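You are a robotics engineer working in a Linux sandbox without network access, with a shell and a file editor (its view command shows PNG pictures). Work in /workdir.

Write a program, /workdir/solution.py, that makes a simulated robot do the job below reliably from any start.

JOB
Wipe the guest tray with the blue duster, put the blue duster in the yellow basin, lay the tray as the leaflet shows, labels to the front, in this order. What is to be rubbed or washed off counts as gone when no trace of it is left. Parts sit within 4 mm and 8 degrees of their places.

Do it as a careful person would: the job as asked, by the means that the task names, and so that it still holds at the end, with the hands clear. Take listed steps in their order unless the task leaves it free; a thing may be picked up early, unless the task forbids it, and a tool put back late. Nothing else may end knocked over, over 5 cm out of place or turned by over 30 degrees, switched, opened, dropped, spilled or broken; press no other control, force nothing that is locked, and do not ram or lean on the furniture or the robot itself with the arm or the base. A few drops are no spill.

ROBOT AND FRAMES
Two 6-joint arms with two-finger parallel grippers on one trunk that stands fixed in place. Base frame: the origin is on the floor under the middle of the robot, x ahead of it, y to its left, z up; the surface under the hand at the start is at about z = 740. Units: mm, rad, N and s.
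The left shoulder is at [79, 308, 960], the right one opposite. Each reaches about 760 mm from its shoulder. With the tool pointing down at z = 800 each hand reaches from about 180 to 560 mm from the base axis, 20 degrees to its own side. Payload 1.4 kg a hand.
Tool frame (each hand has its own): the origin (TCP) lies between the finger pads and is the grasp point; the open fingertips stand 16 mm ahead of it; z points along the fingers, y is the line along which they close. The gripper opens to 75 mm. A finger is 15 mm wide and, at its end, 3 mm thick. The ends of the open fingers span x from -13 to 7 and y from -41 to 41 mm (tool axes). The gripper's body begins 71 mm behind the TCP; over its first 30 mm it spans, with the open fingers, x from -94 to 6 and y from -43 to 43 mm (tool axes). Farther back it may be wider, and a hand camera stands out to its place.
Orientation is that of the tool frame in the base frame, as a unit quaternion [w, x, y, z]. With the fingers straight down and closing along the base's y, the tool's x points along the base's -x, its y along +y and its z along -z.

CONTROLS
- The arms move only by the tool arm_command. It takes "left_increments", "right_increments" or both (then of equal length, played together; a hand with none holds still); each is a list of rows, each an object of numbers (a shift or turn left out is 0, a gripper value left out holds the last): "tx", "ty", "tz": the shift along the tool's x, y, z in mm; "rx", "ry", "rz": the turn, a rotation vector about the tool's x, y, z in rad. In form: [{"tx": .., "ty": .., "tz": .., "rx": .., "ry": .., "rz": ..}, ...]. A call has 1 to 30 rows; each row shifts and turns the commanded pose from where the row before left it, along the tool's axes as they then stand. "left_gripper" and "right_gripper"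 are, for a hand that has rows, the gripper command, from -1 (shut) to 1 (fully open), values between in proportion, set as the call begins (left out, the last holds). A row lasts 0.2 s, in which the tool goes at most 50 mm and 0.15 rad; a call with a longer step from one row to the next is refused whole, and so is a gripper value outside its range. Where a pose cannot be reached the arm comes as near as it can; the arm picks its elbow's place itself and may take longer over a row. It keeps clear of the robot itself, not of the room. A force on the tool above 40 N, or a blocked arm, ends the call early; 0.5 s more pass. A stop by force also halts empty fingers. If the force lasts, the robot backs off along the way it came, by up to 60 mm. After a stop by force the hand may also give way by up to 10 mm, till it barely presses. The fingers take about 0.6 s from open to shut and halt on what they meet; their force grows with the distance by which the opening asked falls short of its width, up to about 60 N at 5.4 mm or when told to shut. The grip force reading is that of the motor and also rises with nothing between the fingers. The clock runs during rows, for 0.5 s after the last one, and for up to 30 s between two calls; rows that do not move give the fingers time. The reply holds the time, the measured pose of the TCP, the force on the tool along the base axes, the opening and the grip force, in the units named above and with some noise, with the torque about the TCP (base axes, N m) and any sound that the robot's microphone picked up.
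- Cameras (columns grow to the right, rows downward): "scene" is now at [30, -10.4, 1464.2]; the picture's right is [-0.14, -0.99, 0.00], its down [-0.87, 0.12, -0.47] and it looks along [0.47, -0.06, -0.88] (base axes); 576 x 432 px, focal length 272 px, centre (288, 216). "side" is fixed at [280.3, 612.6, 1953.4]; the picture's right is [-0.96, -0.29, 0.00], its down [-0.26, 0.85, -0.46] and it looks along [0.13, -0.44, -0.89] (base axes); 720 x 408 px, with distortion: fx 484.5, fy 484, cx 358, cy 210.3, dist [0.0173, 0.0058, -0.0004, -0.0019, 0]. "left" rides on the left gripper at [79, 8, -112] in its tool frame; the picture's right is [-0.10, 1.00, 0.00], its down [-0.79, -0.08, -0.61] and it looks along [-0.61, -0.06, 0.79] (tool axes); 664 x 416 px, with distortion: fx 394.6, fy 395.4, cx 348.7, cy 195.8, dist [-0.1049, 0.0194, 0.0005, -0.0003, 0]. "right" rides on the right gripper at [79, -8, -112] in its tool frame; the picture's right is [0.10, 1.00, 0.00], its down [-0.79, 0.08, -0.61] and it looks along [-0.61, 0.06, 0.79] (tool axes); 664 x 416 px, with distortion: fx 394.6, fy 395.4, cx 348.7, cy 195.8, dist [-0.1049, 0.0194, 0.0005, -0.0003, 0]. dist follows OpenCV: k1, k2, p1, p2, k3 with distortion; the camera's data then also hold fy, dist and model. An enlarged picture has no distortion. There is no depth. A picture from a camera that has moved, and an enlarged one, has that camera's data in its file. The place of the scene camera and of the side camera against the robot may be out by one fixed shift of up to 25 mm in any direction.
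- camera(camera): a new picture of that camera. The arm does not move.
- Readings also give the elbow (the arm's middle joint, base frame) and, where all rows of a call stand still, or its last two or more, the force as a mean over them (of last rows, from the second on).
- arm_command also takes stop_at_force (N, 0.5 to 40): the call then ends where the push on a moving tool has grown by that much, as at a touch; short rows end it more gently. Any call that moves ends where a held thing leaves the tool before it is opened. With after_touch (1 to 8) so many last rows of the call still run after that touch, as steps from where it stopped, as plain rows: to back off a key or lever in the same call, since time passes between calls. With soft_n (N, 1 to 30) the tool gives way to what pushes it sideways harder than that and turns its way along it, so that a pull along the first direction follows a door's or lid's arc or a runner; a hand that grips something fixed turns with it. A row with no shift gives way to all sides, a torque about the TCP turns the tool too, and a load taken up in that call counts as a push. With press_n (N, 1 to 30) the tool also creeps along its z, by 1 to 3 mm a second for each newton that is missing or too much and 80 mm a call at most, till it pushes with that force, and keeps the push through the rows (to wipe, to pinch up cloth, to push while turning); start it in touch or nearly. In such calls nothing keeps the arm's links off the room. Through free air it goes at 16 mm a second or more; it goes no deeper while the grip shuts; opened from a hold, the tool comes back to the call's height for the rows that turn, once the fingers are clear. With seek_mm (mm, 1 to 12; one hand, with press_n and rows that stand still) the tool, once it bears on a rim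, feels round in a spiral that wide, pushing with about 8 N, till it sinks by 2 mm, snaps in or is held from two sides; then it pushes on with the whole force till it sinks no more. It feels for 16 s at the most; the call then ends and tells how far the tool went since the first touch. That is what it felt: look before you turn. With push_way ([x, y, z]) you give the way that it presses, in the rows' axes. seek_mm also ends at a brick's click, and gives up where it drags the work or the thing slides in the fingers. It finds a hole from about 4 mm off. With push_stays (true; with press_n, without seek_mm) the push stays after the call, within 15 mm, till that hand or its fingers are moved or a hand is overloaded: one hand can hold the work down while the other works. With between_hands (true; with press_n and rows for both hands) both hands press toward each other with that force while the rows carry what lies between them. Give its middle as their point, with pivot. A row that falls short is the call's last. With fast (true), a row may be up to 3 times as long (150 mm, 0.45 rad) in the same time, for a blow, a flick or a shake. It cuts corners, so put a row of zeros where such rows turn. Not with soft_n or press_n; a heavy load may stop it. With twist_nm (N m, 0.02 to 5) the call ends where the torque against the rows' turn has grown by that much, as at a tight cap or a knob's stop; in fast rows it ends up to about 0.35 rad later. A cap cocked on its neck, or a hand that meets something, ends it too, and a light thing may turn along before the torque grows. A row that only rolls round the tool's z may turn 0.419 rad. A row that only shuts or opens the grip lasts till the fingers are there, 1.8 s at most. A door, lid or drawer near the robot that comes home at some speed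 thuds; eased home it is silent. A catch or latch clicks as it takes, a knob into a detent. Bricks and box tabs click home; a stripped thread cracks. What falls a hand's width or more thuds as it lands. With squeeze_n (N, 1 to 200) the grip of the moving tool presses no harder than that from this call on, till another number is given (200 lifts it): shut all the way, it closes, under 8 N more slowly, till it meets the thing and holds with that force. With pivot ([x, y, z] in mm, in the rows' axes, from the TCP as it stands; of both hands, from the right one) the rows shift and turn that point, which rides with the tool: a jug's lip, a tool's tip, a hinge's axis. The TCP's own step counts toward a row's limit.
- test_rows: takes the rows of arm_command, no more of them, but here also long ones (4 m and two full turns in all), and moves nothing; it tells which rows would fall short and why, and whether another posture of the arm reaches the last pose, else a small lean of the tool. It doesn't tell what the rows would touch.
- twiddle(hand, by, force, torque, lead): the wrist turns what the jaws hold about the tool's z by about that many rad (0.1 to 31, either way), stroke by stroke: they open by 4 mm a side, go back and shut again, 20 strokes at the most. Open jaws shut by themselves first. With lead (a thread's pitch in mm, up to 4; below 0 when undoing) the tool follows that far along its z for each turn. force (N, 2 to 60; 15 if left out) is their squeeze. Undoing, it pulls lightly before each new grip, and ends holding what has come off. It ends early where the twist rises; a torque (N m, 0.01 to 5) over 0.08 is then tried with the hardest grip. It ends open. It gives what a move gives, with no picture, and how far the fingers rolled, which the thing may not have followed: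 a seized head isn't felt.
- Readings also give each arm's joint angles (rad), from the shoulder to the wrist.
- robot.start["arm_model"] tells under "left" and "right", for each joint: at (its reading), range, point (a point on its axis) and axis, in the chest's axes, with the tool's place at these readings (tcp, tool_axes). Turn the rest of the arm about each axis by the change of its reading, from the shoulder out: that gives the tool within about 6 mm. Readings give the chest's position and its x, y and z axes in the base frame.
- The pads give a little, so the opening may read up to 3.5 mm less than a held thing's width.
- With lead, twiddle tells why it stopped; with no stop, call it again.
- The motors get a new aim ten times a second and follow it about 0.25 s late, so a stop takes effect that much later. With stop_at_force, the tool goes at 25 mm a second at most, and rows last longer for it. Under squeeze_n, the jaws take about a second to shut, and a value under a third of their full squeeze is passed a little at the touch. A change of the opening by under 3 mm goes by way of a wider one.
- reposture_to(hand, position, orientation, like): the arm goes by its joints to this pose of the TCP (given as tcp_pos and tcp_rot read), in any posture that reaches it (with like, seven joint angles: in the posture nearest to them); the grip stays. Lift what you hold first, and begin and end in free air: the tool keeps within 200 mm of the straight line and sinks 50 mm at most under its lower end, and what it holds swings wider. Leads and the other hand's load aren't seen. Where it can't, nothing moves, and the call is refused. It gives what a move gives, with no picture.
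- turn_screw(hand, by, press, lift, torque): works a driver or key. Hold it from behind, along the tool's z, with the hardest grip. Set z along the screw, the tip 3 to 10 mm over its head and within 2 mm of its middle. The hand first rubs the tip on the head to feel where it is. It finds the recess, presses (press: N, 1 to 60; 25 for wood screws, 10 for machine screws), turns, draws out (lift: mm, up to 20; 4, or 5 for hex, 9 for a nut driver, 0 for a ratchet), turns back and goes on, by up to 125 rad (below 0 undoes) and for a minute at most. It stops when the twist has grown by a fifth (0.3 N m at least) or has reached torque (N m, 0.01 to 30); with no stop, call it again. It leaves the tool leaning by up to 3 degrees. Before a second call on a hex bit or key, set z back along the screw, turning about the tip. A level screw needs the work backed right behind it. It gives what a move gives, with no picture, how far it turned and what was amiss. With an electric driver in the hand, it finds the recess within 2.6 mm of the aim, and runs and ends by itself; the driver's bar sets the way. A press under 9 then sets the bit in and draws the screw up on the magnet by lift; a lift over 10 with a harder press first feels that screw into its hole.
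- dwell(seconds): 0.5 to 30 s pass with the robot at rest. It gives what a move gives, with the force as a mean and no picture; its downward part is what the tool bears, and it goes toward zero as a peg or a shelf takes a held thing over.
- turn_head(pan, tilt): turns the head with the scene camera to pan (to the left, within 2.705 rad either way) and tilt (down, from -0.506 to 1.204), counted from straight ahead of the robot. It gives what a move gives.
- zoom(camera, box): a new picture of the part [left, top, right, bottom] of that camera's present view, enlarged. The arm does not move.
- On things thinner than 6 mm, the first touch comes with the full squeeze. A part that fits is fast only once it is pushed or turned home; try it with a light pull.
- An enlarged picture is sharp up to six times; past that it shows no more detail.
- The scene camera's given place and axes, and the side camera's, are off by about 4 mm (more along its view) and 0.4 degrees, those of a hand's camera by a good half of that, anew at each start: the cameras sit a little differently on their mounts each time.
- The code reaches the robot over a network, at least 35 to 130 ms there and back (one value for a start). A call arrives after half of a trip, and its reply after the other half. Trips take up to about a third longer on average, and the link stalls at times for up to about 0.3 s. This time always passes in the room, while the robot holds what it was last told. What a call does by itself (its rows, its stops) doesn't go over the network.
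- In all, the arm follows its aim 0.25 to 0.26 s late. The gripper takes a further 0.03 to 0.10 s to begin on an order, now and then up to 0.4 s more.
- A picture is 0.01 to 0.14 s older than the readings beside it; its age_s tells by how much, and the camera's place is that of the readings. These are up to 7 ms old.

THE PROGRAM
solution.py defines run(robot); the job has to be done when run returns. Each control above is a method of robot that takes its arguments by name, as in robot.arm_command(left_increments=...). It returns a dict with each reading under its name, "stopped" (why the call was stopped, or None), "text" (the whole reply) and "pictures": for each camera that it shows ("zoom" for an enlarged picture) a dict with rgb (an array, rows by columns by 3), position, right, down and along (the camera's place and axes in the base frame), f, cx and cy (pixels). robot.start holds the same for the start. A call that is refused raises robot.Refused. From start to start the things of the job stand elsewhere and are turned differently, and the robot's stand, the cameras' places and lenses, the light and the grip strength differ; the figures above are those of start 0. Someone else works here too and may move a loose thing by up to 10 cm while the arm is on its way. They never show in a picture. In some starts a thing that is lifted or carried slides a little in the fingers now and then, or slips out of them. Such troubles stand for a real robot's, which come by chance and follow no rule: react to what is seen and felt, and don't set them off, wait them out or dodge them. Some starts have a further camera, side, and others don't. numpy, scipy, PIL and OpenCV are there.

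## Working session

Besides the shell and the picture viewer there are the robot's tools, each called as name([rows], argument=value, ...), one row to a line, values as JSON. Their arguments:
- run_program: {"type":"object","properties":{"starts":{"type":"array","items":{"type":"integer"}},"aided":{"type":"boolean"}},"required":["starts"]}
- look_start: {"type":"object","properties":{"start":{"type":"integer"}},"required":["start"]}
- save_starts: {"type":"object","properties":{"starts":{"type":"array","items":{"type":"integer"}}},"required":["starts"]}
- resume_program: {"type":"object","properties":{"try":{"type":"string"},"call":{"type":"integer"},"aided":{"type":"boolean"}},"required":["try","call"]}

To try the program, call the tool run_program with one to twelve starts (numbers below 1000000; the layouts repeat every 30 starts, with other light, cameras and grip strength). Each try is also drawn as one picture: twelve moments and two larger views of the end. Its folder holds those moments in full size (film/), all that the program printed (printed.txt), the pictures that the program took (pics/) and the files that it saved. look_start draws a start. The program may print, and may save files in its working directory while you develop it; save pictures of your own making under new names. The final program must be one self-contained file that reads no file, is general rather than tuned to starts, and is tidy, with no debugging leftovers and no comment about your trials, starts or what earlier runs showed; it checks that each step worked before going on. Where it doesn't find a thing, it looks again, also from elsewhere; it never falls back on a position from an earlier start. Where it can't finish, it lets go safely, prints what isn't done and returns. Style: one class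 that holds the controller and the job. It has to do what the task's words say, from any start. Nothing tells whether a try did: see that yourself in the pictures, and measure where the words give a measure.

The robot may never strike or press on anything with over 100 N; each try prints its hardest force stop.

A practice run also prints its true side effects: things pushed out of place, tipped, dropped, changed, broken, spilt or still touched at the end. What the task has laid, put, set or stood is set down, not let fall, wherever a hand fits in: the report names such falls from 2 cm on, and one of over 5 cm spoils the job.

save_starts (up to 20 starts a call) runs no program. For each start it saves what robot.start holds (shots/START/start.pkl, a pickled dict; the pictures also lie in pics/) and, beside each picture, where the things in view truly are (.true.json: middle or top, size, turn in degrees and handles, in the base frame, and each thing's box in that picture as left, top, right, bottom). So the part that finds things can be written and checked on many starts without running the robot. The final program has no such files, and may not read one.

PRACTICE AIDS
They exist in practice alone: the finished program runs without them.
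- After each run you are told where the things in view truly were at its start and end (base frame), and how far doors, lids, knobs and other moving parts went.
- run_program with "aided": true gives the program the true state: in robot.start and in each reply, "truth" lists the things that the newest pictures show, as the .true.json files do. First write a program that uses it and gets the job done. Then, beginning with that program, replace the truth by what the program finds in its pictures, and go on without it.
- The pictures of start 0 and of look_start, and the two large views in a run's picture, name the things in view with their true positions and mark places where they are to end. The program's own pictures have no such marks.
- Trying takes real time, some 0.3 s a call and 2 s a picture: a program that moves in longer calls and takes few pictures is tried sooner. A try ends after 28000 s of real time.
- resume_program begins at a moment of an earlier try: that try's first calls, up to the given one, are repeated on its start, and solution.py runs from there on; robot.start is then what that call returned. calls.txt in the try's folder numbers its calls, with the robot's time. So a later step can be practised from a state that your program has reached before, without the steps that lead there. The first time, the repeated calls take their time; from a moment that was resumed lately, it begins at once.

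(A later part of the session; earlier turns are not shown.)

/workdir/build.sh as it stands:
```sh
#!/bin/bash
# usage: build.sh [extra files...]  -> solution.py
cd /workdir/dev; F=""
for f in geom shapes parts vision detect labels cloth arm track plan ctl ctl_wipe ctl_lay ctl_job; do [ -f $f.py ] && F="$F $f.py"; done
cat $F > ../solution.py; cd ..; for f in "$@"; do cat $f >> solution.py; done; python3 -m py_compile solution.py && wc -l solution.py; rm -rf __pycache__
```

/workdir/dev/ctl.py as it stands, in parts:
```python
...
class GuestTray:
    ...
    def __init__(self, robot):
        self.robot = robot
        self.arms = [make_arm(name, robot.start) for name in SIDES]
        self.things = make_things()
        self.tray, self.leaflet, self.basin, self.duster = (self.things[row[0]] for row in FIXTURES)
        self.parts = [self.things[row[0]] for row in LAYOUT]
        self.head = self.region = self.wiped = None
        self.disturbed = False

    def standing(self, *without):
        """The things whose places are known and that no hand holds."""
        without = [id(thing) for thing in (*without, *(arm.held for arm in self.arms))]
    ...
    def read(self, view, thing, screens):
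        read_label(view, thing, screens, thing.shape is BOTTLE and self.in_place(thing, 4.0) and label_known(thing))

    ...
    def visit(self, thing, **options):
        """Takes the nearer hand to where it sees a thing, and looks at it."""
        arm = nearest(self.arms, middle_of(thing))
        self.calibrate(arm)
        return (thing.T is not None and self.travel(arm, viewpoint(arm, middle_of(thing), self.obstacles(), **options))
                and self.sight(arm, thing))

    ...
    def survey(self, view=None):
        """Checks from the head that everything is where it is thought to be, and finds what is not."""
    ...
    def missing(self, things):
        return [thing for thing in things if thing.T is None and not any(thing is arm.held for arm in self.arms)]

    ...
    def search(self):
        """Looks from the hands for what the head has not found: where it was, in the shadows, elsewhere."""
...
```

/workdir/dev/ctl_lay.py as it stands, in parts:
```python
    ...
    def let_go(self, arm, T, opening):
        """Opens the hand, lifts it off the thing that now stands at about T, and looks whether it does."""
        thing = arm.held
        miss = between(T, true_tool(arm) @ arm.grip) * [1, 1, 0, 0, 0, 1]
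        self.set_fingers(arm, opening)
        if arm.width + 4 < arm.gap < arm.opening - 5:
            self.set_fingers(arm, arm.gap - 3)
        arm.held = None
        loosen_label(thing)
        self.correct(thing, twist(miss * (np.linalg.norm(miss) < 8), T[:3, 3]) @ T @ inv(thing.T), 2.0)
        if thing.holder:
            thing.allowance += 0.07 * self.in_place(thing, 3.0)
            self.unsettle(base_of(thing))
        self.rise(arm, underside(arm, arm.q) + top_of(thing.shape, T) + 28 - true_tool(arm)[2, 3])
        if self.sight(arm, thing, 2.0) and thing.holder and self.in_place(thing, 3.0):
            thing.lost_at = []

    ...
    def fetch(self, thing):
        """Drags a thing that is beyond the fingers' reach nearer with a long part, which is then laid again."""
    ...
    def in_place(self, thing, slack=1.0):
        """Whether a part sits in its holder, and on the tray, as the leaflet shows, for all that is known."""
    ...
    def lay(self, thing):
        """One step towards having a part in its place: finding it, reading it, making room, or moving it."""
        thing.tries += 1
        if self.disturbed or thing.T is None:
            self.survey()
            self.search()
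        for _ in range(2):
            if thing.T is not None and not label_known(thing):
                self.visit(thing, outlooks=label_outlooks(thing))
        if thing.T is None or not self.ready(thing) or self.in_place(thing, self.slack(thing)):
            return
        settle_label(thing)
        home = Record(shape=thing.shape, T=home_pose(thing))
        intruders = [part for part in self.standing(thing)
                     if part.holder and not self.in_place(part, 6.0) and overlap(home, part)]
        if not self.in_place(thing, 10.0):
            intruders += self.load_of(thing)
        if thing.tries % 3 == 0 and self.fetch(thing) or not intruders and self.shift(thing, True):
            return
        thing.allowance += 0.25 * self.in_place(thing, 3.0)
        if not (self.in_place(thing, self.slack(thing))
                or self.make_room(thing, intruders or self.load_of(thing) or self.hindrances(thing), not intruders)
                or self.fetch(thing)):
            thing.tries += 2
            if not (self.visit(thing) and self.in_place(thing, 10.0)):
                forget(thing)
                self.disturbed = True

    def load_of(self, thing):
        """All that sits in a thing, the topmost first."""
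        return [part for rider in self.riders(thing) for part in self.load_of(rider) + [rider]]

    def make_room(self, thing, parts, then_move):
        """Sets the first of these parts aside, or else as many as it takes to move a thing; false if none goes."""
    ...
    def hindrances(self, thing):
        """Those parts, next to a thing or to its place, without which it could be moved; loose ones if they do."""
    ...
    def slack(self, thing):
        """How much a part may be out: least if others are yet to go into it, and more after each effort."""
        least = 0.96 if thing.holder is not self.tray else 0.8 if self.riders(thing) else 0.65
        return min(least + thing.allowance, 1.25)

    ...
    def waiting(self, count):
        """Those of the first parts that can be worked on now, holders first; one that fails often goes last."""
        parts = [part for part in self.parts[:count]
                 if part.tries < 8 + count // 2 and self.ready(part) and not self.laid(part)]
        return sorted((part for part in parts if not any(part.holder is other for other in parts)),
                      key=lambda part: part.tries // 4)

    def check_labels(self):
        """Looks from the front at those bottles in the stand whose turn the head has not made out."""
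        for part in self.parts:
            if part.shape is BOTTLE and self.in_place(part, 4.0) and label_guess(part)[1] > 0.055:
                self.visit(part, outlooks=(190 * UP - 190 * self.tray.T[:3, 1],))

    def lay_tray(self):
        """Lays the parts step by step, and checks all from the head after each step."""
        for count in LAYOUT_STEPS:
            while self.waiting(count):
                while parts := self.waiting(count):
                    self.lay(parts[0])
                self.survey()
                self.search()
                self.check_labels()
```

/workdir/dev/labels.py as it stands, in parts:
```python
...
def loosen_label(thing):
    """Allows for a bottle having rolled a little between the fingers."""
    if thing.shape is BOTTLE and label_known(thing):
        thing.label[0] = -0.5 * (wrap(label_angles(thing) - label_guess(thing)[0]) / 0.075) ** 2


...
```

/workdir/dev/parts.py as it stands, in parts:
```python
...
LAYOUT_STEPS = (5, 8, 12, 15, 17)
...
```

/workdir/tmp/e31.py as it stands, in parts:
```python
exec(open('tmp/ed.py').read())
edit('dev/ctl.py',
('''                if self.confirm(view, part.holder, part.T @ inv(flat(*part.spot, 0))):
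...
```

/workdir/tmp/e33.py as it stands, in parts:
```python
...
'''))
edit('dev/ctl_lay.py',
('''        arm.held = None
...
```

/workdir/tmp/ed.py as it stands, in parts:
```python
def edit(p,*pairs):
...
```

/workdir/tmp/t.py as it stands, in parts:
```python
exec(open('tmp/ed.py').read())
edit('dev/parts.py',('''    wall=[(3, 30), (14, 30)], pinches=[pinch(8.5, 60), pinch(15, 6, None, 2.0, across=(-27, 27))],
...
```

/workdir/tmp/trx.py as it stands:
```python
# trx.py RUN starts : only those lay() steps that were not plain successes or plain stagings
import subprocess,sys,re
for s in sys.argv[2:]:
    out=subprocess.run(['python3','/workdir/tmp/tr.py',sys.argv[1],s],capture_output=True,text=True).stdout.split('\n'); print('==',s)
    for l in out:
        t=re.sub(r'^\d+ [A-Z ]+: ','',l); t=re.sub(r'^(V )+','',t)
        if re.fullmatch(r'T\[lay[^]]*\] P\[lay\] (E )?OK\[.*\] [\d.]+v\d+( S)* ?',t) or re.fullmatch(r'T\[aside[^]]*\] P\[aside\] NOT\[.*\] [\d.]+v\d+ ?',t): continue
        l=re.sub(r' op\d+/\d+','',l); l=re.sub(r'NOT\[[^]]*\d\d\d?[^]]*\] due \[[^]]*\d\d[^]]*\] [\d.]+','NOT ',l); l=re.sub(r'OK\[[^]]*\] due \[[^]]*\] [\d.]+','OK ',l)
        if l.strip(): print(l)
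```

View /workdir/tmp/a.png

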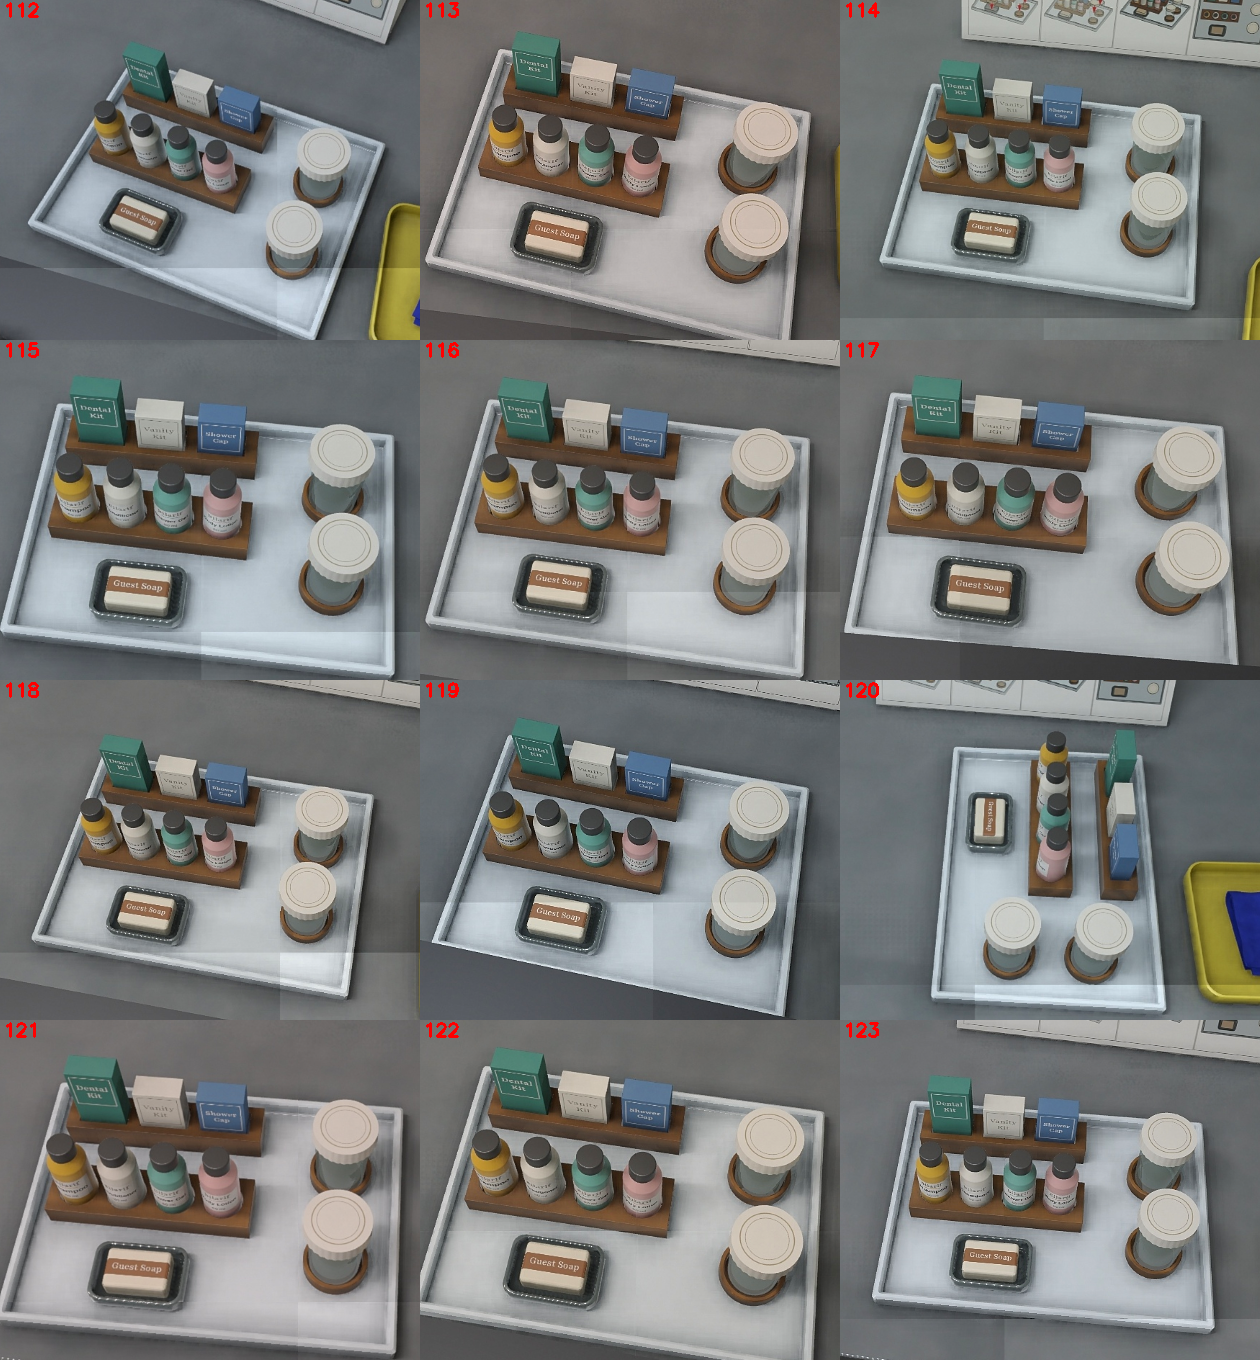

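```bash
cd /workdir; sed -n 522,560p runs/029_start112/trace.txt | grep -v "^  #" | cut -c1-200; echo ....; sed -n 552,582p runs/029_start119/trace.txt | grep -v "^  #" | cut -c1-200; echo ....; sed -n 108,124p runs/029_start121/trace.txt | cut -c1-230; python3 tmp/trx.py 029 $(seq 119 123) | cut -c1-170 | grep -v "DENTAL KIT: T.lay L c0.0 w22 tilt0. Tx"; cat dev/ctl_wipe.py
```

```text
survey( )
  overview v096_scene
   fit vanity kit <sup 0.86 n66 [0.5 2.1 0. ] [-0. -0.  4.]>
   fit shampoo <sup 0.83 n99 [ 0.7 -2.  -0. ] [ 0. -0. -0.]>
lay( dental kit )
take( dental kit <lay left cost 0.0 w22 op46/42 tilt0 to [433. 290. 749.]> )
  look v097_left_dental_kit <sup 0.76 n922 [0.4 0.1 0.2] [ 2. -1.  0.]>  dental kit:1.17[-0.8 -0.3] 
   label dental kit [0. 0.]
 take -> False
 LAID dental kit [-0.4  0.2 -0. ] due [1.5 1.9] 0.2
survey( )
  overview v098_scene
   fit shampoo <sup 0.82 n99 [ 0.7 -2.  -0. ] [ 0. -0. -0.]>
lay( dental kit )
fetch( dental kit )
 fetch -> False
take( dental kit <lay left cost 0.0 w22 op46/42 tilt0 to [433. 290. 749.]> )
  look v099_left_dental_kit <sup 0.75 n918 [0.1 0.4 0.1] [ 2. -1. -0.]>  dental kit:1.17[-0.7 -0.4] 
   label dental kit [0. 0.]
 take -> False
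 LAID dental kit [-0.5  0.2 -0. ] due [1.6 1.9] 0.2
survey( )
  overview v100_scene
   fit shampoo <sup 0.82 n99 [ 0.7 -2.  -0. ] [ 0. -0. -0.]>
lay( dental kit )
take( dental kit <lay left cost 0.0 w22 op46/42 tilt0 to [433. 290. 749.]> )
....
   label dental kit [180.   0.]
 put -> True
 LAID dental kit [-1.4  0.4 -0. ] due [0.9 2.4] 0.2
survey( )
  overview v101_scene
lay( dental kit )
take( dental kit <lay left cost 0.0 w22 op46/42 tilt0 to [399. 215. 749.]> )
  look v102_left_dental_kit <sup 0.85 n495 [ 0.5  0.1 -0.1] [ 2. -1.  1.]>  dental kit:1.15[-0.8  0.3] 
   label dental kit [180.   0.]
 take -> False
 LAID dental kit [-1.6  0.3 -0. ] due [1.  2.4] 0.2
survey( )
  overview v103_scene
lay( dental kit )
fetch( dental kit )
 fetch -> False
take( dental kit <lay left cost 0.0 w22 op46/42 tilt0 to [399. 215. 749.]> )
  look v104_left_dental_kit <sup 0.84 n524 [0.3 0.  0.2] [ 1. -1.  2.]>  dental kit:1.14[-0.7  0.2] 
   label dental kit [180.   0.]
 take -> False
 LAID dental kit [-1.6  0.3 -0. ] due [1.1 2.4] 0.2
survey( )
  overview v105_scene
lay( dental kit )
....
  #109 281.4 arm left_in=30 tcp [449. 189. 768.] lag [   4. -145.  304. -163.   11.   -4.] F [0.9, -2.2, 5.0] gap 11.0 
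  #110 287.9 arm left_in=30 tcp [418. 166. 768.] lag [  70.  -96.  207. -145.   -3.   62.] F [0.9, -1.8, 4.4] gap 11.0 
  #111 294.5 arm left_in=30 tcp [414. 152. 769.] lag [113. -43. 120. -43.  25. 105.] F [2.6, 0.0, 4.9] gap 11.0 
  #112 301.1 arm left_in=30 tcp [412. 186. 767.] lag [  45.  -68.  146. -120.   39.   39.] F [-2.5, 0.5, 7.3] gap 11.0 
  #113 307.6 arm left_in=30 tcp [448. 188. 768.] lag [   7. -143.  301. -163.   15.   -1.] F [1.9, -2.3, 4.3] gap 11.0 
  #114 314.2 arm left_in=30 tcp [418. 165. 768.] lag [  70.  -94.  204. -141.   -3.   67.] F [1.5, -2.1, 4.6] gap 11.0 
  #115 320.8 arm left_in=30 tcp [414. 152. 769.] lag [114. -42. 118. -42.  27. 105.] F [0.9, 1.1, 4.0] gap 11.0 
  #116 322.0 arm left_in=3 tcp [409. 193. 768.] lag [ 14.   4.  29. -11.  -6.   8.] F [1.6, -2.3, 5.4] gap 11.0 
 rub -> True
put( <set aside left cost 0.7 w11 op11/55 tilt3 to [342.  41. 744.]> )
  #117 323.1 arm left_in=15 tcp [404. 192. 786.] lag [-441.   69. -162.  125.  -24. -281.] F [-0.8, 0.5, 0.6] gap 11.0 stopped in row 3 (left hand): the force on the tool passed its limit at 40 N (the readings are from after the s
 put -> False
survey( )
  overview v023_scene
   fit carton rack <sup 0.00 n0 [0. 0. 0.] [0. 0. 0.]>
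   fit bottle stand <sup 0.00 n0 [0. 0. 0.] [0. 0. 0.]>
   fit soap dish <sup 0.00 n0 [0. 0. 0.] [0. 0. 0.]>
== 119
S T[> )] P[aside] S T[> )] P[aside] S T[> )] P[aside] S 
311 CARTON RACK: T[nudge L c2.8 w40 tilt0] Txv061 OK v061 
493 DENTAL KIT: T[lay L c0.0 w22 tilt0] P[lay] E E OK v100 S 
678 CONDITIONER: V V T[lay L c4.1 w24 tilt25] P[lay] E NOT[1.3 1.1 0 ] due [ 1.3 -0.4] 0.0v130 
729 CONDITIONER: V T[lay L c0.0 w35 tilt0] P[lay] E NOT[1.4 0.6 0 ] due [-0.5 -0.6] 0.4v138 
778 CONDITIONER: V OK v139 
919 SOAP: T[lay L c2.5 w38 tilt15] F(soapv162) sxv162 Txv162 
931 SOAP: S T[lay L c2.3 w38 tilt0] P[lay] OK v168 
1043 CARTON RACK: T[nudge L c2.4 w40 tilt0] Txv181 OK v181 S 
1094 SOAP DISH: T[nudge L c19.5 w58 tilt45] Txv189 OK v189 
== 120
S T[> )] P[aside] S 
164 BOTTLE STAND: T[lay L c2.3 w52 tilt25] P[lay] NOT[1.1 2.5 0 ] due [-1.1 -2.5] 0.2v036 
201 BOTTLE STAND: T[nudge R c2.4 w52 tilt5] OK v039 
224 SOAP DISH: T[lay L c7.0 w4 tilt40] P[lay] NOT[0.2 2 0 ] due [-0.2 -2 ] 0.0v045 
261 SOAP DISH: T[nudge L c2.9 w4 tilt5] Txv046 OK v046 
356 SOAP DISH: T[nudge L c3.3 w58 tilt15] OK v065 
541 DENTAL KIT: T[lay R c2.3 w45 tilt30] P[lay] E E E E P[aside] NOT v098 
614 CARTON RACK: T[nudge R c1.8 w40 tilt5] OK v101 
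718 CONDITIONER: V T[lay R c0.1 w35 tilt0] P[lay] E NOT[ 1.1 -1 0 ] due [-3.8 2.7] 0.7v123 
774 BOTTLE STAND: T[nudge R c4.2 w52 tilt15] NOT[ 1.2 -2.9 0 ] due [-1.3 2.9] 0.1v126 
798 BOTTLE STAND: T[nudge R c4.2 w52 tilt15] OK v129 
854 CONDITIONER: T[lay R c0.0 w35 tilt5] Txv135 OK v135 
867 SHOWER GEL: T[lay R c0.3 w35 tilt10] P[lay] E NOT[-1.5 0.7 -0 ] due [4.4 1.2] 0.2v142 
911 BOTTLE STAND: T[nudge L c5.1 w52 tilt25] OK v145 
937 SHOWER GEL: T[lay R c0.2 w35 tilt10] Txv146 OK v146 
1061 BODY LOTION: T[lay L c1.0 w35 tilt10] P[lay] E OK v172 S V V V V 
1276 FRONT GLASS: T[lay R c0.1 w53 tilt5] P[lay] E OK v205 S V V V V 
1381 FRONT COVER: T[lay R c1.7 w59 tilt30] P[lay] E OK v222 S V V V V 
1446 SOAP DISH: T[aside L c11.1 w58 tilt15] P[aside] T[nudge R c3.1 w4 tilt5] Txv232 OK v232 
1480 SOAP: T[lay L c2.7 w58 tilt15] P[lay] OK v238 S V V V V 
1549 SOAP DISH: T[aside L c11.5 w58 tilt15] Txv244 NOT[-0.5 3.4 -0 ] due [ 0.5 -3.4] 0.1v244 
1559 SOAP DISH: T[aside L c12.1 w58 tilt15] Txv245 OK v245 S V V V V
== 121
S T[> )] P[aside] S T[> )] P[aside] S P[aside] S T[> )] P[aside] S 
407 BACK COASTER: T[nudge L c2.8 w60 tilt0] Txv076 OK v076 
442 CARTON RACK: T[nudge L c2.4 w40 tilt0] Txv082 OK v082 
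488 BACK COASTER: T[nudge L c2.8 w60 tilt0] OK v092 S 
515 CONDITIONER: V T[lay L c0.0 w35 tilt0] P[lay] <<ng left the tool; the commanded pose is now the measured one>> F(conditionerv096) 
539 CONDITIONER: S V T[lay L c0.0 w35 tilt0] P[lay] E OK v105 
798 VANITY KIT: T[lay L c0.2 w22 tilt5] Txv140 OK v140 S 
815 CARTON RACK: T[nudge L c3.4 w40 tilt0] OK v144 
870 SHOWER CAP: T[lay L c0.0 w22 tilt0] Txv150 OK v150 S 
987 BODY LOTION: T[lay L c0.0 w35 tilt0] Txv168 OK v168 
1174 SHOWER GEL: T[lay L c0.3 w35 tilt0] Txv200 OK v200 S
== 122
S T[> )] P[aside] S 
105 CARTON RACK: NOT v022 
122 CARTON RACK: S F(carton rackv024) sxv024 
136 CARTON RACK: S T[aside L c12.6 w40 tilt18] P[aside] NOT v029 
239 SOAP DISH: T[lay L c2.2 w58 tilt15] F(soap dishv042) sxv042 Txv042 
249 SOAP DISH: S T[lay L c1.7 w58 tilt15] P[lay] OK v049 
506 SHOWER CAP: T[lay L c0.0 w22 tilt0] Txv088 OK v088 S 
== 123
S T[> )] P[aside] S 
106 CARTON RACK: NOT v022 
123 CARTON RACK: S F(carton rackv023) T[lay L c1.4 w40 tilt15] P[lay] OK v029 
199 SOAP DISH: NOT v036 
209 SOAP DISH: S F(soap dishv037) T[aside L c9.7 w4 tilt50] P[aside] NOT v041 
337 VANITY KIT: T[lay L c0.1 w22 tilt5] P[lay] E E OK v068 
412 SHOWER CAP: T[lay L c1.5 w22 tilt15] P[lay] E E E OK v081 
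481 SOAP DISH: T[nudge L c2.7 w4 tilt0] Txv082 OK v082 
645 SHAMPOO: T[lay L c2.6 w35 tilt45] P[lay] <<ng left the tool; the commanded pose is now the measured one>> F(shampoov110) 
663 SHAMPOO: S T[lay L c1.1 w35 tilt30] P[lay] E OK v118 
776 SOAP: T[lay L c6.0 w58 tilt35] P[lay] ixv130 P[aside] NOT v132 
810 SOAP: T[lay L c2.1 w38 tilt0] Txv133 NOT v133 
817 SOAP: T[lay L c2.1 w38 tilt0] P[lay] <<ng left the tool; the commanded pose is now the measured one>> F(soapv135) 
835 SOAP: S T[lay L c2.1 w38 tilt0] P[lay] OK v141 

    # ------------------------------------------------------------ wiping

    def move_duster(self, arm, targets):
        """Lays the duster, which the arm holds, down at one of these poses."""
        move = best_place(arm, DUSTER, self.in_hand(arm), targets, self.obstacles(), False)
        if move:
            move.release = 55.0
            self.put(move)

    def fetch_duster(self, arm):
        """Gets the duster into this hand, by way of the tray if only the other arm reaches it."""
        other = self.arms[arm is self.arms[0]]
        for _ in range(8):
            if self.disturbed or self.missing([self.duster]):
                self.survey()
            if arm.held:
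                return True
            if other.held:
                spots = apply(self.tray.T, level_grid(((-90, 91), (-45, 46)), 15, TRAY.floor).reshape(-1, 3))
                spot = spots[np.maximum(radius_from(arm, spots), radius_from(other, spots)).argmin()]
                self.move_duster(other, flat(*spot, heading(self.tray.T) + np.arange(24) * np.pi / 12))
                self.disturbed = True
                continue
            for hand in (arm, other) if self.duster.T is not None else ():
                picks = pick_options(hand, self.duster, self.obstacles(self.duster))
                if picks.costs.min(initial=np.inf) < (3 if hand is arm else np.inf):
                    spins = np.abs(readings_for(hand, picks.tools)[:, 5])
                    self.take(self.duster, move_with(hand, picks, np.argmin(picks.costs + 0.2 * spins)))
                    break
        return False

    def rub(self, arm, patch, R):
        """Rubs over a patch of the tray with the duster, and tells whether that went through."""
        def tools(corners, press):
            return pose(R, apply(self.tray.T, np.c_[corners, np.full(len(corners), RUB_LEVEL - press)]))

        corners = strokes(patch)
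        if not self.travel(arm, readings_for(arm, tools(corners, -28)[0])):
            self.still_holds(arm)
            return False
        view = self.look(arm)
        if view.clarity.get("tray", 1.0) < 0.4 or np.linalg.norm(view.agreement.step[:3]) > 6:
            self.rise(arm)
            before = self.tray.T
            self.survey()
            if np.linalg.norm(between(before, self.tray.T)[:3]) > 3:
                return False
            self.travel(arm, readings_for(arm, tools(corners, -28)[0]))
        poses = np.vstack([tools(corners[:1], -28), tools(corners, RUB_PRESS)])
        legs = [reachable_part(arm, tool_line(a, b, 10.0, 0.1)) for a, b in zip(poses, poses[1:])]
        finished = self.follow(arm, legs, 120.0, free=False)
        return self.still_holds(arm) and finished

    def rub_all(self, patches):
        """Shares the patches out between the arms; the one nearer to the basin begins."""
        for patch in patches:
            corners = np.array([[x, y, RUB_LEVEL] for x in np.linspace(patch.low[0], patch.high[0], 4)
                                for y in np.linspace(patch.low[1], patch.high[1], 4)])
            patch.plans = [plan_rub(arm, apply(self.tray.T, corners), self.obstacles(self.duster)) for arm in self.arms]
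        first = int(nearest(self.arms, self.basin.T[:3, 3]) is self.arms[1])
        for patch in patches:
            patch.hand = first if patch.plans[first].cost < patch.plans[1 - first].cost + 0.7 else 1 - first
        for patch in sorted(patches, key=lambda patch: patch.hand != first):
            arm, plan = self.arms[patch.hand], patch.plans[patch.hand]
            for _ in range(3 if np.isfinite(plan.cost) else 0):
                if self.fetch_duster(arm) and self.rub(arm, patch, plan.R):
                    break

    def duster_in_basin(self):
        if self.duster.T is None or self.basin.T is None or any(arm.held is self.duster for arm in self.arms):
            return False
        return (np.abs(apply(inv(self.basin.T), self.duster.T[:3, 3])[:2]) < 25).all()

    def stow_duster(self):
        """Puts the duster in the basin, and tells whether the head sees it there."""
        for _ in range(5):
            arm = self.basin.T is not None and nearest(self.arms, self.basin.T[:3, 3])
            if arm and self.fetch_duster(arm) and self.basin.T is not None:
                self.move_duster(arm, self.basin.T @ flat(0, 0, BASIN.floor, np.arange(4) * np.pi / 2))
            self.survey()
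            if self.duster_in_basin():
                return True
        return False

    def marks(self):
        view = self.overview(apply(self.tray.T, TRAY.skin[:, :3]))
        return find_marks(view, self.tray, self.obstacles())

    def wipe(self):
        """Wipes the whole floor of the tray, then whatever still shows, and puts the duster away."""
        marks = self.marks()
        patches = [patch_around(np.array([x, y]), np.array([48.0, 46.0]), 1)
                   for x, y in ((90, -40), (90, 40), (0, 40), (0, -40), (-90, -40), (-90, 40))]
        patches += patches_for(marks[marks[:, 2] > 0.25])
        for _ in range(5):
            self.rub_all(patches)
            if not self.stow_duster():
                return False
            patches = patches_for(self.marks())
            if not patches:
                return True
        return False
```

```bash
cd /workdir; sed -n 118p runs/029_start121/trace.txt; sed -n 114,120p runs/029_start121/calls.txt | cut -c1-600; sed -n 125,150p runs/029_start121/trace.txt | grep -v "   fit" | cut -c1-200; echo; sed -n 100,140p runs/029_start122/trace.txt | grep -v "^  #" | cut -c1-220; echo; sed -n 100,128p runs/029_start123/trace.txt | grep -v "^  #" | cut -c1-220; echo; sed -n 254,296p runs/029_start113/trace.txt | grep -v "^  #" | cut -c1-220
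```

```text
  #117 323.1 arm left_in=15 tcp [404. 192. 786.] lag [-441.   69. -162.  125.  -24. -281.] F [-0.8, 0.5, 0.6] gap 11.0 stopped in row 3 (left hand): the force on the tool passed its limit at 40 N (the readings are from after the stop); the commanded pose is now the measured one stops so far: 1, the hardest at 40 N stopped in row 3 (left hand): the force on the tool passed its limit at 40 N (the readings are from after the stop); the commanded pose is now the measured one
114 314.2 s arm_command
115 320.8 s arm_command
116 322.0 s arm_command
117 323.1 s arm_command
118 323.2 s zoom
119 323.3 s zoom
120 323.4 s zoom
put( <set aside left cost 0.7 w11 op11/55 tilt2 to [342.  41. 744.]> )
  #130 326.4 arm left_in=7 tcp [405. 195. 890.] lag [  6. -19.  -9.  12.   5.  -5.] F [0.1, -0.3, -0.8] gap 11.0  stops so far: 1, the hardest at 40 N
  #131 327.2 rep hand=left like=[0.27753862316326916, 0.4962538026422055, 0.0, 1.5507612129018948, 1.0329628711037269, 1.529223424969606, -0.0030591497500737225] tcp [406. 195. 889.] lag [  7. -19. -1
  #132 333.2 arm left_in=27 tcp [339.  37. 803.] lag [-4. 12.  7. -5. -3. 35.] F [0.0, 0.6, 0.2] gap 10.8  stops so far: 1, the hardest at 40 N
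  look v024_left_duster <sup 0.76 n179 [ 1.  -0.8 -0.6] [-4. -4. -2.]>  
  #134 334.8 arm left_in=4 tcp [339.  36. 774.] lag [-3. 11.  6. -7.  8. 45.] F [-1.2, 0.5, 1.3] gap 10.8  stops so far: 1, the hardest at 40 N
  #135 336.2 arm left_gr=0.47 left_in=2 tcp [339.  35. 774.] lag [-1. 12.  5. -6.  3.  9.] F [0.5, -0.7, 0.4] gap 54.6  stops so far: 1, the hardest at 40 N
  #136 337.1 arm left_in=2 tcp [339.  35. 793.] lag [ -1. -18. -11.  11.   3.   3.] F [0.2, 1.0, -0.5] gap 54.6  stops so far: 1, the hardest at 40 N
  look v025_left_duster <sup 0.75 n139 [-0.1  0.1 -0.1] [ 1. -0.  3.]>  
 put -> True
survey( )
  #138 343.9 arm left_in=30 tcp [182. 494. 997.] lag [1400.  342. -190. -130.   -8. -277.] F [0.9, 1.0, 1.0] gap 54.6  stops so far: 1, the hardest at 40 N
  #139 347.2 arm left_in=14 tcp [-155.  516.  947.] lag [  3.   3.  -2. -17.  -5.   5.] F [0.0, -0.7, 0.5] gap 54.6  stops so far: 1, the hardest at 40 N
  overview v026_scene
take( duster <> )
  #152 349.4 rep hand=right like=[-2.354242250480273, 0.29698229766710804, 0.0, 1.6035228981200287, 1.2318793063397206, 1.5801299411818384, -0.012034686945151606] tcp [-157. -515.  948.] lag [-1. 16. 
  #153 356.0 arm right_i=30 tcp [370. -43. 912.] lag [210. 103. -86. -15.  10.  37.] F [0.3, -0.4, -0.5] gap 54.9  stops so far: 1, the hardest at 40 N
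  #154 357.2 arm right_i=3 tcp [320.  30. 892.] lag [  0.  14. -10.  -0.   9.  -0.] F [-1.5, -3.7, -0.6] gap 54.9  stops so far: 1, the hardest at 40 N

survey( )
  overview v017_scene
   fit vanity kit <sup 0.79 n102 [ 0.3  2.7 -0. ] [  -0.   -0. -141.]>
  overview v018_scene
lay( carton rack )
hook( carton rack <hook left cost 6.7 way [-25. -43.   0.] q [ 0.2  1.3  0.7  0.6 -0.5 -1.5]> )
  look v019_left_ <sup 0.88 n278 [8.5 3.7 1. ] [ 20.  -2. -47.]>  
  look v020_left_ <sup 0.75 n765 [-1.7 -0.1 -1.2] [-2.  6. -2.]>  carton rack:1.16[0.1 1.7] 
  look v021_left_ <sup 0.88 n606 [-1.8 -0.5 -0.4] [ 4.  1. -1.]>  
  look v022_left_carton_rack <sup 0.93 n183 [-1.9 -1.5 -2.8] [-2.  7. -1.]>  carton rack:1.34[ 0.4 -1.1] 
 NOT LAID carton rack [-310.2  261.2   -4. ] due [255.  315.3] 23.2
lay( carton rack )
survey( )
  overview v023_scene
   fit carton rack <sup 0.41 n283 [8.7 3.2 0. ] [-0.  0. 14.]>
hook( carton rack <hook left cost 7.1 way [-43.  26.   0.] q [0.3 1.4 0.7 0.3 0.6 1.4]> )
   fit carton rack <sup 0.33 n165 [-11.7  -8.9   0. ] [  -0.   -0. -165.]>
  look v024_left_carton_rack <sup 0.48 n198 [-0.3 -0.8 -1.8] [-3.  7.  1.]>  carton rack:0.50[0. 0.] 
   FORGET carton rack [661. 452. 740.]
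 sight -> False
lay( carton rack )
survey( )
  overview v025_scene

survey( )
  overview v017_scene
   fit soap dish <sup 0.58 n135 [-1.1  1.9 -0. ] [-0.  0. -6.]>
  overview v018_scene
lay( carton rack )
hook( carton rack <hook left cost 0.5 way [-63.  64.   0.] q [0.  1.2 0.9 0.7 0.4 0.7]> )
  look v019_left_ <sup 0.85 n320 [1.4 1.9 2.5] [-10. -20. -30.]>  
  look v020_left_ <sup 0.78 n917 [1.  0.9 1.6] [-5.  4. -6.]>  
  look v021_left_ <sup 0.89 n556 [-0.9  0.8 -1.3] [-3. -2. -4.]>  shower cap:1.21[-1.8  0.4] 
  look v022_left_carton_rack <sup 0.66 n1118 [ 0.5 -1.8 -0.7] [-2.  4.  0.]>  carton rack:1.35[-0.2  0.7] soap dish:0.96[-0.3  2.9] 
 NOT LAID carton rack [-222.4  115.    -4. ] due [103.4 228.1] 1.1
lay( carton rack )
survey( )
  overview v023_scene
   fit carton rack <sup 0.11 n297 [-1.2 -0.1 -0. ] [-0. -0. 31.]>
   FORGET carton rack [600. 304. 740.]

 put -> True
 LAID back coaster [ 0.3 -0.1  0. ] due [-0.1 -0.3] 0.5
lay( front coaster )
hook( front coaster <hook right cost 7.6 way [-46. -19.   0.] q [-0.2  1.3  0.8  0.2 -0.4  0.5]> )
  look v048_right_front_coaster <sup 0.68 n126 [-0.3 -0.3  0.9] [ 5.  3. -1.]>  front coaster:0.91[ 0.4 -0.1] 
 NOT LAID front coaster [128.6 450.8  -4. ] due [ 432.1 -181.8] 6.9
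lay( front coaster )
survey( )
  overview v049_scene
   fit front coaster <sup 0.04 n67 [-2.  2. -0.] [-0. -0.  0.]>
   FORGET front coaster [ 714. -308.  740.]
   find front coaster:[ 693. -318.  748.]LYING[   0.   -0. -100.]
 hindrances -> [front glass]
take( front glass <set aside right cost 3.7 w53 op75/73 tilt25 to [ 475. -315.  740.]> )
  look v050_right_front_glass <sup 0.71 n364 [-1.1 -0.5  0.9] [-0. -1. -2.]>  front glass:1.11[0.  0.6] 
  look v051_right_front_glass <sup 0.76 n248 [-0.4 -0.1  0.2] [ 1.  2. -3.]>  front glass:1.19[-0.6 -0.3] 
 settle -> 1
 take -> True
put( <set aside right cost 0.4 w52 op52/72 tilt25 to [ 475. -315.  740.]> )
  look v052_right_front_glass <sup 0.76 n257 [ 0.4 -0.6 -0.9] [ 1.  1. -1.]>  
   grip [-1.3 -0.1  0.  -0.1 -0.3  0.2] KNOWN
  look v053_right_front_glass <sup 0.71 n374 [-0.  -0.1  0.8] [ 0.  0. -1.]>  front glass:1.17[-0.3  0.3] 
 put -> True
take( front coaster <set aside right cost 115.7 w60 op75/75 tilt40 to [ 490. -435.  756.]> )
   strayed front coaster [ 693. -317.  748.] [   0.   -0. -100.] FLIP
  look v054_right_front_coaster <sup 0.83 n176 [-1.   0.4  0.7] [-1.  1.  1.]>  front coaster:1.28[0.2 0.3] 
```

```bash
cd /workdir; cat > tmp/e30.py <<'EOF'
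exec(open('tmp/ed.py').read())
edit('dev/ctl_lay.py',
("""        thing.allowance += 0.25 * self.in_place(thing, 3.0)
        if not (self.in_place(thing, self.slack(thing))
                or self.make_room(thing, intruders or self.load_of(thing) or self.hindrances(thing), not intruders)
                or self.fetch(thing)):
""","""        if self.in_place(thing, 3.0):
            thing.allowance += 0.25
            if not self.visit(thing) or self.in_place(thing, self.slack(thing)):
                return
        if not (self.make_room(thing, intruders or self.load_of(thing) or self.hindrances(thing), not intruders)
                or self.fetch(thing)):
"""),
('''        """Lays the parts step by step, and checks all from the head after each step."""
        for count in LAYOUT_STEPS:
            while self.waiting(count):
                while parts := self.waiting(count):
                    self.lay(parts[0])
                self.survey()
                self.search()
                self.check_labels()
''','''        """Lays the parts step by step, and checks all from the head after each step that has moved something."""
        for count in LAYOUT_STEPS:
            while self.waiting(count):
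                releases = self.releases
                while parts := self.waiting(count):
                    self.lay(parts[0])
                if self.releases > releases or self.disturbed or self.missing(self.parts):
                    self.survey()
                    self.search()
                    self.check_labels()
'''),
("""        arm.held = None
        loosen_label(thing)
""","""        arm.held = None
        self.releases += 1
        loosen_label(thing)
"""))
edit('dev/ctl.py',("""        self.disturbed = False

    def standing""","""        self.disturbed = False
        self.releases = 0

    def standing"""))
EOF
python3 tmp/e30.py; ./build.sh dev/debug.py; cat dev/geom.py | head -40; sed -n 175,317p dev/detect.py; sed -n 345,370p dev/detect.py
```

```text
3234 solution.py
"""Wipes a hotel guest tray with the duster, puts that in the basin, and lays the tray as the leaflet shows.

All things are modelled by their edges and found in the pictures. The head finds them and checks each step;
the hands' cameras measure them closely, and show where the soft arms truly are. Units are mm, rad and N.
"""
from types import SimpleNamespace as Record

import cv2
import numpy as np
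from scipy.ndimage import gaussian_filter1d, maximum_filter1d
from scipy.spatial import ConvexHull
from scipy.spatial.transform import Rotation

TABLE = 740.0
UP = np.array([0.0, 0.0, 1.0])


# ---------------------------------------------------------------- poses

def rot(vector):
    return cv2.Rodrigues(np.array(vector, float))[0]


def rotvec(R):
    return Rotation.from_matrix(R).as_rotvec()


def about(axis, angle):
    """Rotations about one coordinate axis, for an angle or an array of angles."""
    K = np.cross(np.eye(3), np.eye(3)[axis])
    angle = np.asarray(angle, float)[..., None, None]
    return np.eye(3) + np.sin(angle) * K + (1 - np.cos(angle)) * (K @ K)


def rx(angle):
    return about(0, angle)


def ry(angle):
    return about(1, angle)
    for thing in known:
        if thing.shape is TRAY or thing.shape is BASIN:
            body = thing.shape.solids[0]
            if (np.abs(apply(inv(thing.T), place)[:2]) < [body.length / 2, body.width / 2]).all():
                return thing.T[2, 3] + thing.shape.floor
    return TABLE


def assess(view, trial, result):
    """Notes how well a fit and the colour bear out a pose (merit), and how much it explains (weight)."""
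    support = result.support / trial.shape.crisp
    trial.merit = support * min(0.65 + 0.5 * trial.tint, 1) * min(0.4 + share_shown(view, trial, result), 1)
    trial.weight = result.count * max(support - 0.4, 0.01) * max(trial.tint, 0.1)


def resting_poses(view, likelihood, thing, known, rests, area, count):
    """Poses in which a thing may stand or lie level, each with its merit."""
    found = []
    for rest in rests:
        for T in propose(view, likelihood, thing.shape, rest, area, count):
            trial = Record(shape=thing.shape, colour=thing.colour, T=T)
            trial.T[2, 3] += support_level(middle_of(trial), known) - TABLE
            result = fit_level(view, trial, known + view.blinds, 4 + thing.shape.radius / 60)
            trial.T = result.motion @ trial.T
            turn = trial.T @ inv(rest)
            trial.tint = colour_scores(view, likelihood, thing.shape, rest, turn[None, :3, 3],
                                       np.array([heading(turn)]))[0, 0]
            assess(view, trial, result)
            found.append(trial)
    return found


def lowered(view, shape, T):
    """A pose, or each of many, moved along the line of sight until the shape touches the table."""
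    sight = view.T[:3, 3] - apply(T, shape.middle)
    return shifted(T, (TABLE - lowest(shape, T))[..., None] * sight / sight[..., 2:])


def bed_down(view, trial, known):
    """Moves a pose along the line of sight to lie as low as it can; tells whether it rests on other things."""
    trial.T, sight = lowered(view, trial.shape, trial.T), view.T[:3, 3] - middle_of(trial)
    for _ in range(40):
        gap = min(separation(trial, other) for other in known)
        if gap > -2:
            break
        trial.T = shifted(trial.T, -gap * sight / sight[2])
    return gap < 7


def outline_scores(view, likelihood, shape, poses):
    """For poses of any kind: how much more of its colour a shape would cover than lie around it."""
    pixels, depth = project(view, apply(poses, shape.skin[:, :3]))
    facing = (shape.skin[:, 3:] @ apply(inv(poses), view.T[:3, 3]).T).T > dot(shape.skin[:, 3:], shape.skin[:, :3])
    shown, ways = facing & shape.tinted, rz(np.arange(16) * np.pi / 8)[:, :2, 0]
    around = np.take_along_axis(pixels, (pixels @ ways.T).argmax(1)[..., None], 1) + 3.5 * view.f / depth.mean() * ways
    around = np.hstack([share * around + (1 - share) * np.roll(around, 1, 1) for share in (0.25, 0.5, 0.75)])
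    return (dot(sample(likelihood, pixels / 2), shown) / (shown.sum(1) + 1e-6)
            - 0.7 * sample(likelihood, around / 2).mean(1))


def tipped_poses(view, likelihood, shape, place):
    """Poses near a place, turned in all ways, whose outlines fit the colour best."""
    R = np.array([rz(yaw) @ rx(tilt) @ rz(spin) for tilt in np.arange(0.17, np.pi, 0.35)
                  for yaw in np.arange(0, 2 * np.pi, 0.35 / np.sin(tilt))
                  for spin in np.arange(1 if shape.turns == ROUND else 8) * np.pi / 8])
    rng, places = np.random.default_rng(0), np.tile(place, (len(R), 1))
    for shift, turn, count in ((7.0, 0.0, 200), (3.5, 0.07, 100), (2.0, 0.04, 60)):
        steps = np.repeat([shift, turn], 3) * np.r_[np.zeros((1, 6)), rng.standard_normal((20, 6))]
        R = Rotation.from_rotvec(steps[:, 3:]).as_matrix()[:, None] @ R
        poses = lowered(view, shape, pose(R, places + steps[:, None, :3] - R @ shape.middle))
        scores = np.array([outline_scores(view, likelihood, shape, each) for each in poses])
        best = np.argsort(-scores.max(0))[:count]
        poses = poses[scores.argmax(0)[best], best]
        R, places = poses[:, :3, :3], apply(poses, shape.middle)
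    return poses


def propped_poses(view, likelihood, seed, known):
    """Poses near a seed in which a thing would lie on or against others, each with its merit."""
    found = [Record(shape=seed.shape, colour=seed.colour, T=T)
             for T in [seed.T, *tipped_poses(view, likelihood, seed.shape, middle_of(seed))]]
    for shift, count in ((4.5, 12), (4.0, 6), (2.0, 6)):
        for trial in found:
            bed_down(view, trial, known)
            result = fit_free(view, trial, known + view.blinds, shift)
            trial.T = result.motion @ trial.T
            trial.tint = outline_scores(view, likelihood, trial.shape, trial.T[None])[0]
            assess(view, trial, result)
        found = sorted(found, key=lambda trial: -trial.weight)[:count]
    for trial in found:
        trial.merit -= 0.08 if bed_down(view, trial, known) else 0.4
    return found


def fallen_poses(view, likelihood, thing, known, area, count):
    """Poses in which a thing may have come to rest after a fall, each with its merit."""
    found = resting_poses(view, likelihood, thing, known, thing.shape.rests, area, count)
    seeds = []
    for trial in found:
        trial.weight *= max(outline_scores(view, likelihood, trial.shape, trial.T[None])[0], 0.1) / max(trial.tint, 0.1)
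    for trial in sorted(found, key=lambda trial: -trial.weight):
        if len(seeds) < 3 and all(np.linalg.norm(middle_of(trial) - middle_of(seed)) > 40 for seed in seeds):
            seeds.append(trial)
    for seed in seeds:
        gap = min(separation(seed, other) for other in known)
        if gap < 25 and (seed.merit < 0.85 or gap < -3) and seed.weight > 0.4 * seeds[0].weight:
            found += propped_poses(view, likelihood, seed, known)
    found = [trial for trial in found if not any(overlap(trial, other) for other in known)]
    for trial in found:
        trial.merit *= np.sqrt(trial.weight / max(rival.weight for rival in found))
    return found


def vicinity(things, reach, area):
    """That part of an area which is within a reach of the places where these things were lost."""
    places, (low, high) = np.array([place[:2] for thing in things for place in thing.lost_at]), np.transpose(area)
    return np.clip([places.min(0) - reach, places.max(0) + reach], low, high).T


def find(view, maps, missing, known, area=SEARCH_AREA):
    """Gives those of the missing things that the picture shows their poses; the clearest go first.

    Things that were lost are also sought lying or leaning near that place, and further off if they can roll.
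    """
    missing, known = list(missing), list(known)
    for least, count, reach in ((0.9, 3, 0), (0.8, 5, 0), (0.58, 4, 160), (0.7, 4, 500), (0.65, 7, 0)):
        found = []
        for kind in {(id(thing.shape), thing.colour): thing for thing in missing}.values():
            alike = [thing for thing in missing if thing.shape is kind.shape and thing.colour == kind.colour]
            likelihood, number = unclaimed(view, maps, kind, known), count * len(alike)
            if not reach:
                found += resting_poses(view, likelihood, kind, known, kind.shape.rests[:1], area, number)
            elif any(thing.lost_at for thing in alike) and (reach < 200 or kind.shape.turns == ROUND):
                found += fallen_poses(view, likelihood, kind, known, vicinity(alike, reach, area), number)
        for trial in sorted(found, key=lambda trial: -trial.merit - 0.1 * (trial.T[2, 2] > 0.9999)):
            takers = [thing for thing in missing if thing.shape is trial.shape and thing.colour == trial.colour]
            if takers and trial.merit > least and not any(overlap(trial, other) for other in known):
                misses = sum(np.linalg.norm(place - middle_of(trial)) < 15 for place in takers[0].missed_at)
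                if misses < (4 if leans(trial.T) else 2):
                    takers[0].T, takers[0].doubt = trial.T, 2.5
                    missing = [thing for thing in missing if thing is not takers[0]]
                    known.append(takers[0])



def find_leaflet(view, leaflet):
    """Finds the leaflet by its margin, which is brighter than what lies around it."""
    light = np.log(cv2.pyrDown(view.smooth).min(-1) + 10)
    points, outward = LEAFLET.edges[::2, :3], LEAFLET.edges[::2, 6:9]

    def contrast(places, R, chosen):
        inner, outer = (probe(view, light, places, (points + d * outward)[chosen] @ R.T) for d in (-4, 5))
        return np.tanh((inner - outer) / 0.15).mean(1)

    places = level_grid(SEARCH_AREA, 4, TABLE).reshape(-1, 3)
    rough = contrast(places, rz(-np.pi / 2), np.abs(points[:, 0]) < 45)
    places = places[np.argsort(-rough)[:2500]]
    yaws = np.arange(-0.5, 0.5, 0.02) - np.pi / 2
    scores = np.array([contrast(places, R, slice(None)) for R in rz(yaws)]).T
    for T in best_poses(scores, places, yaws, 20, 2 * np.pi, 3, 0.3):
        trial = Record(shape=LEAFLET, T=T)
        result = fit_level(view, trial, [PLATE], 4.0)
        if result.support > 0.6 * LEAFLET.crisp:
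            leaflet.T = result.motion @ T
            return
```

```bash
cd /workdir; (for a in "3 0" "9 0.04" "14 0.1"; do timeout 250 python3 tmp/mock.py $a 2>&1 | tail -3 | cut -c1-150; echo; done > /tmp/m0.txt &  for a in "0 0.04" "12 0.04" "25 0.1"; do timeout 250 python3 tmp/mock.py $a 2>&1 | tail -3| cut -c1-150; echo; done > /tmp/m1.txt; wait); cat /tmp/m0.txt /tmp/m1.txt | grep .
```

```text
Done: tray wiped, duster in the basin, tray laid.
3 t 902 cpu 17 21211111212121121 carton rack:hook/l99 soap dish:set aside/l12 conditioner:set aside/l8 shampoo:set aside/l4 soap:set aside/l8 back cov
Not done: laying the back cover
9 t 1141 cpu 27 511112231112321163 dental kit:set aside/l5 vanity kit:set aside/l4 shower cap:set aside/l3 dental kit:set aside/l3 soap:set aside/l5 b
Not done: laying the front cover
14 t 1364 cpu 27 531133323211221116 front coaster:hook/r99 front coaster:hook/r99 shower cap:set aside/l4 soap:set aside/l5 vanity kit:set aside/l4 sh
Not done: laying the soap dish, laying the soap
0 t 1412 cpu 105 211641222114221215 carton rack:set aside/l5 back coaster:set aside/r15 back coaster:lay/r9 vanity kit:set aside/l3 shower cap:set asi
Done: tray wiped, duster in the basin, tray laid.
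12 t 1425 cpu 22 52111322113111211 soap:lay/l7 vanity kit:set aside/l4 shower cap:set aside/l3 dental kit:set aside/l3 
Done: tray wiped, duster in the basin, tray laid.
25 t 1081 cpu 18 12112555121311331 soap dish:lay/l9 shower gel:set aside/l4 body lotion:set aside/l4 front glass:set aside/r5 body lotion:borrow/r99 b
```

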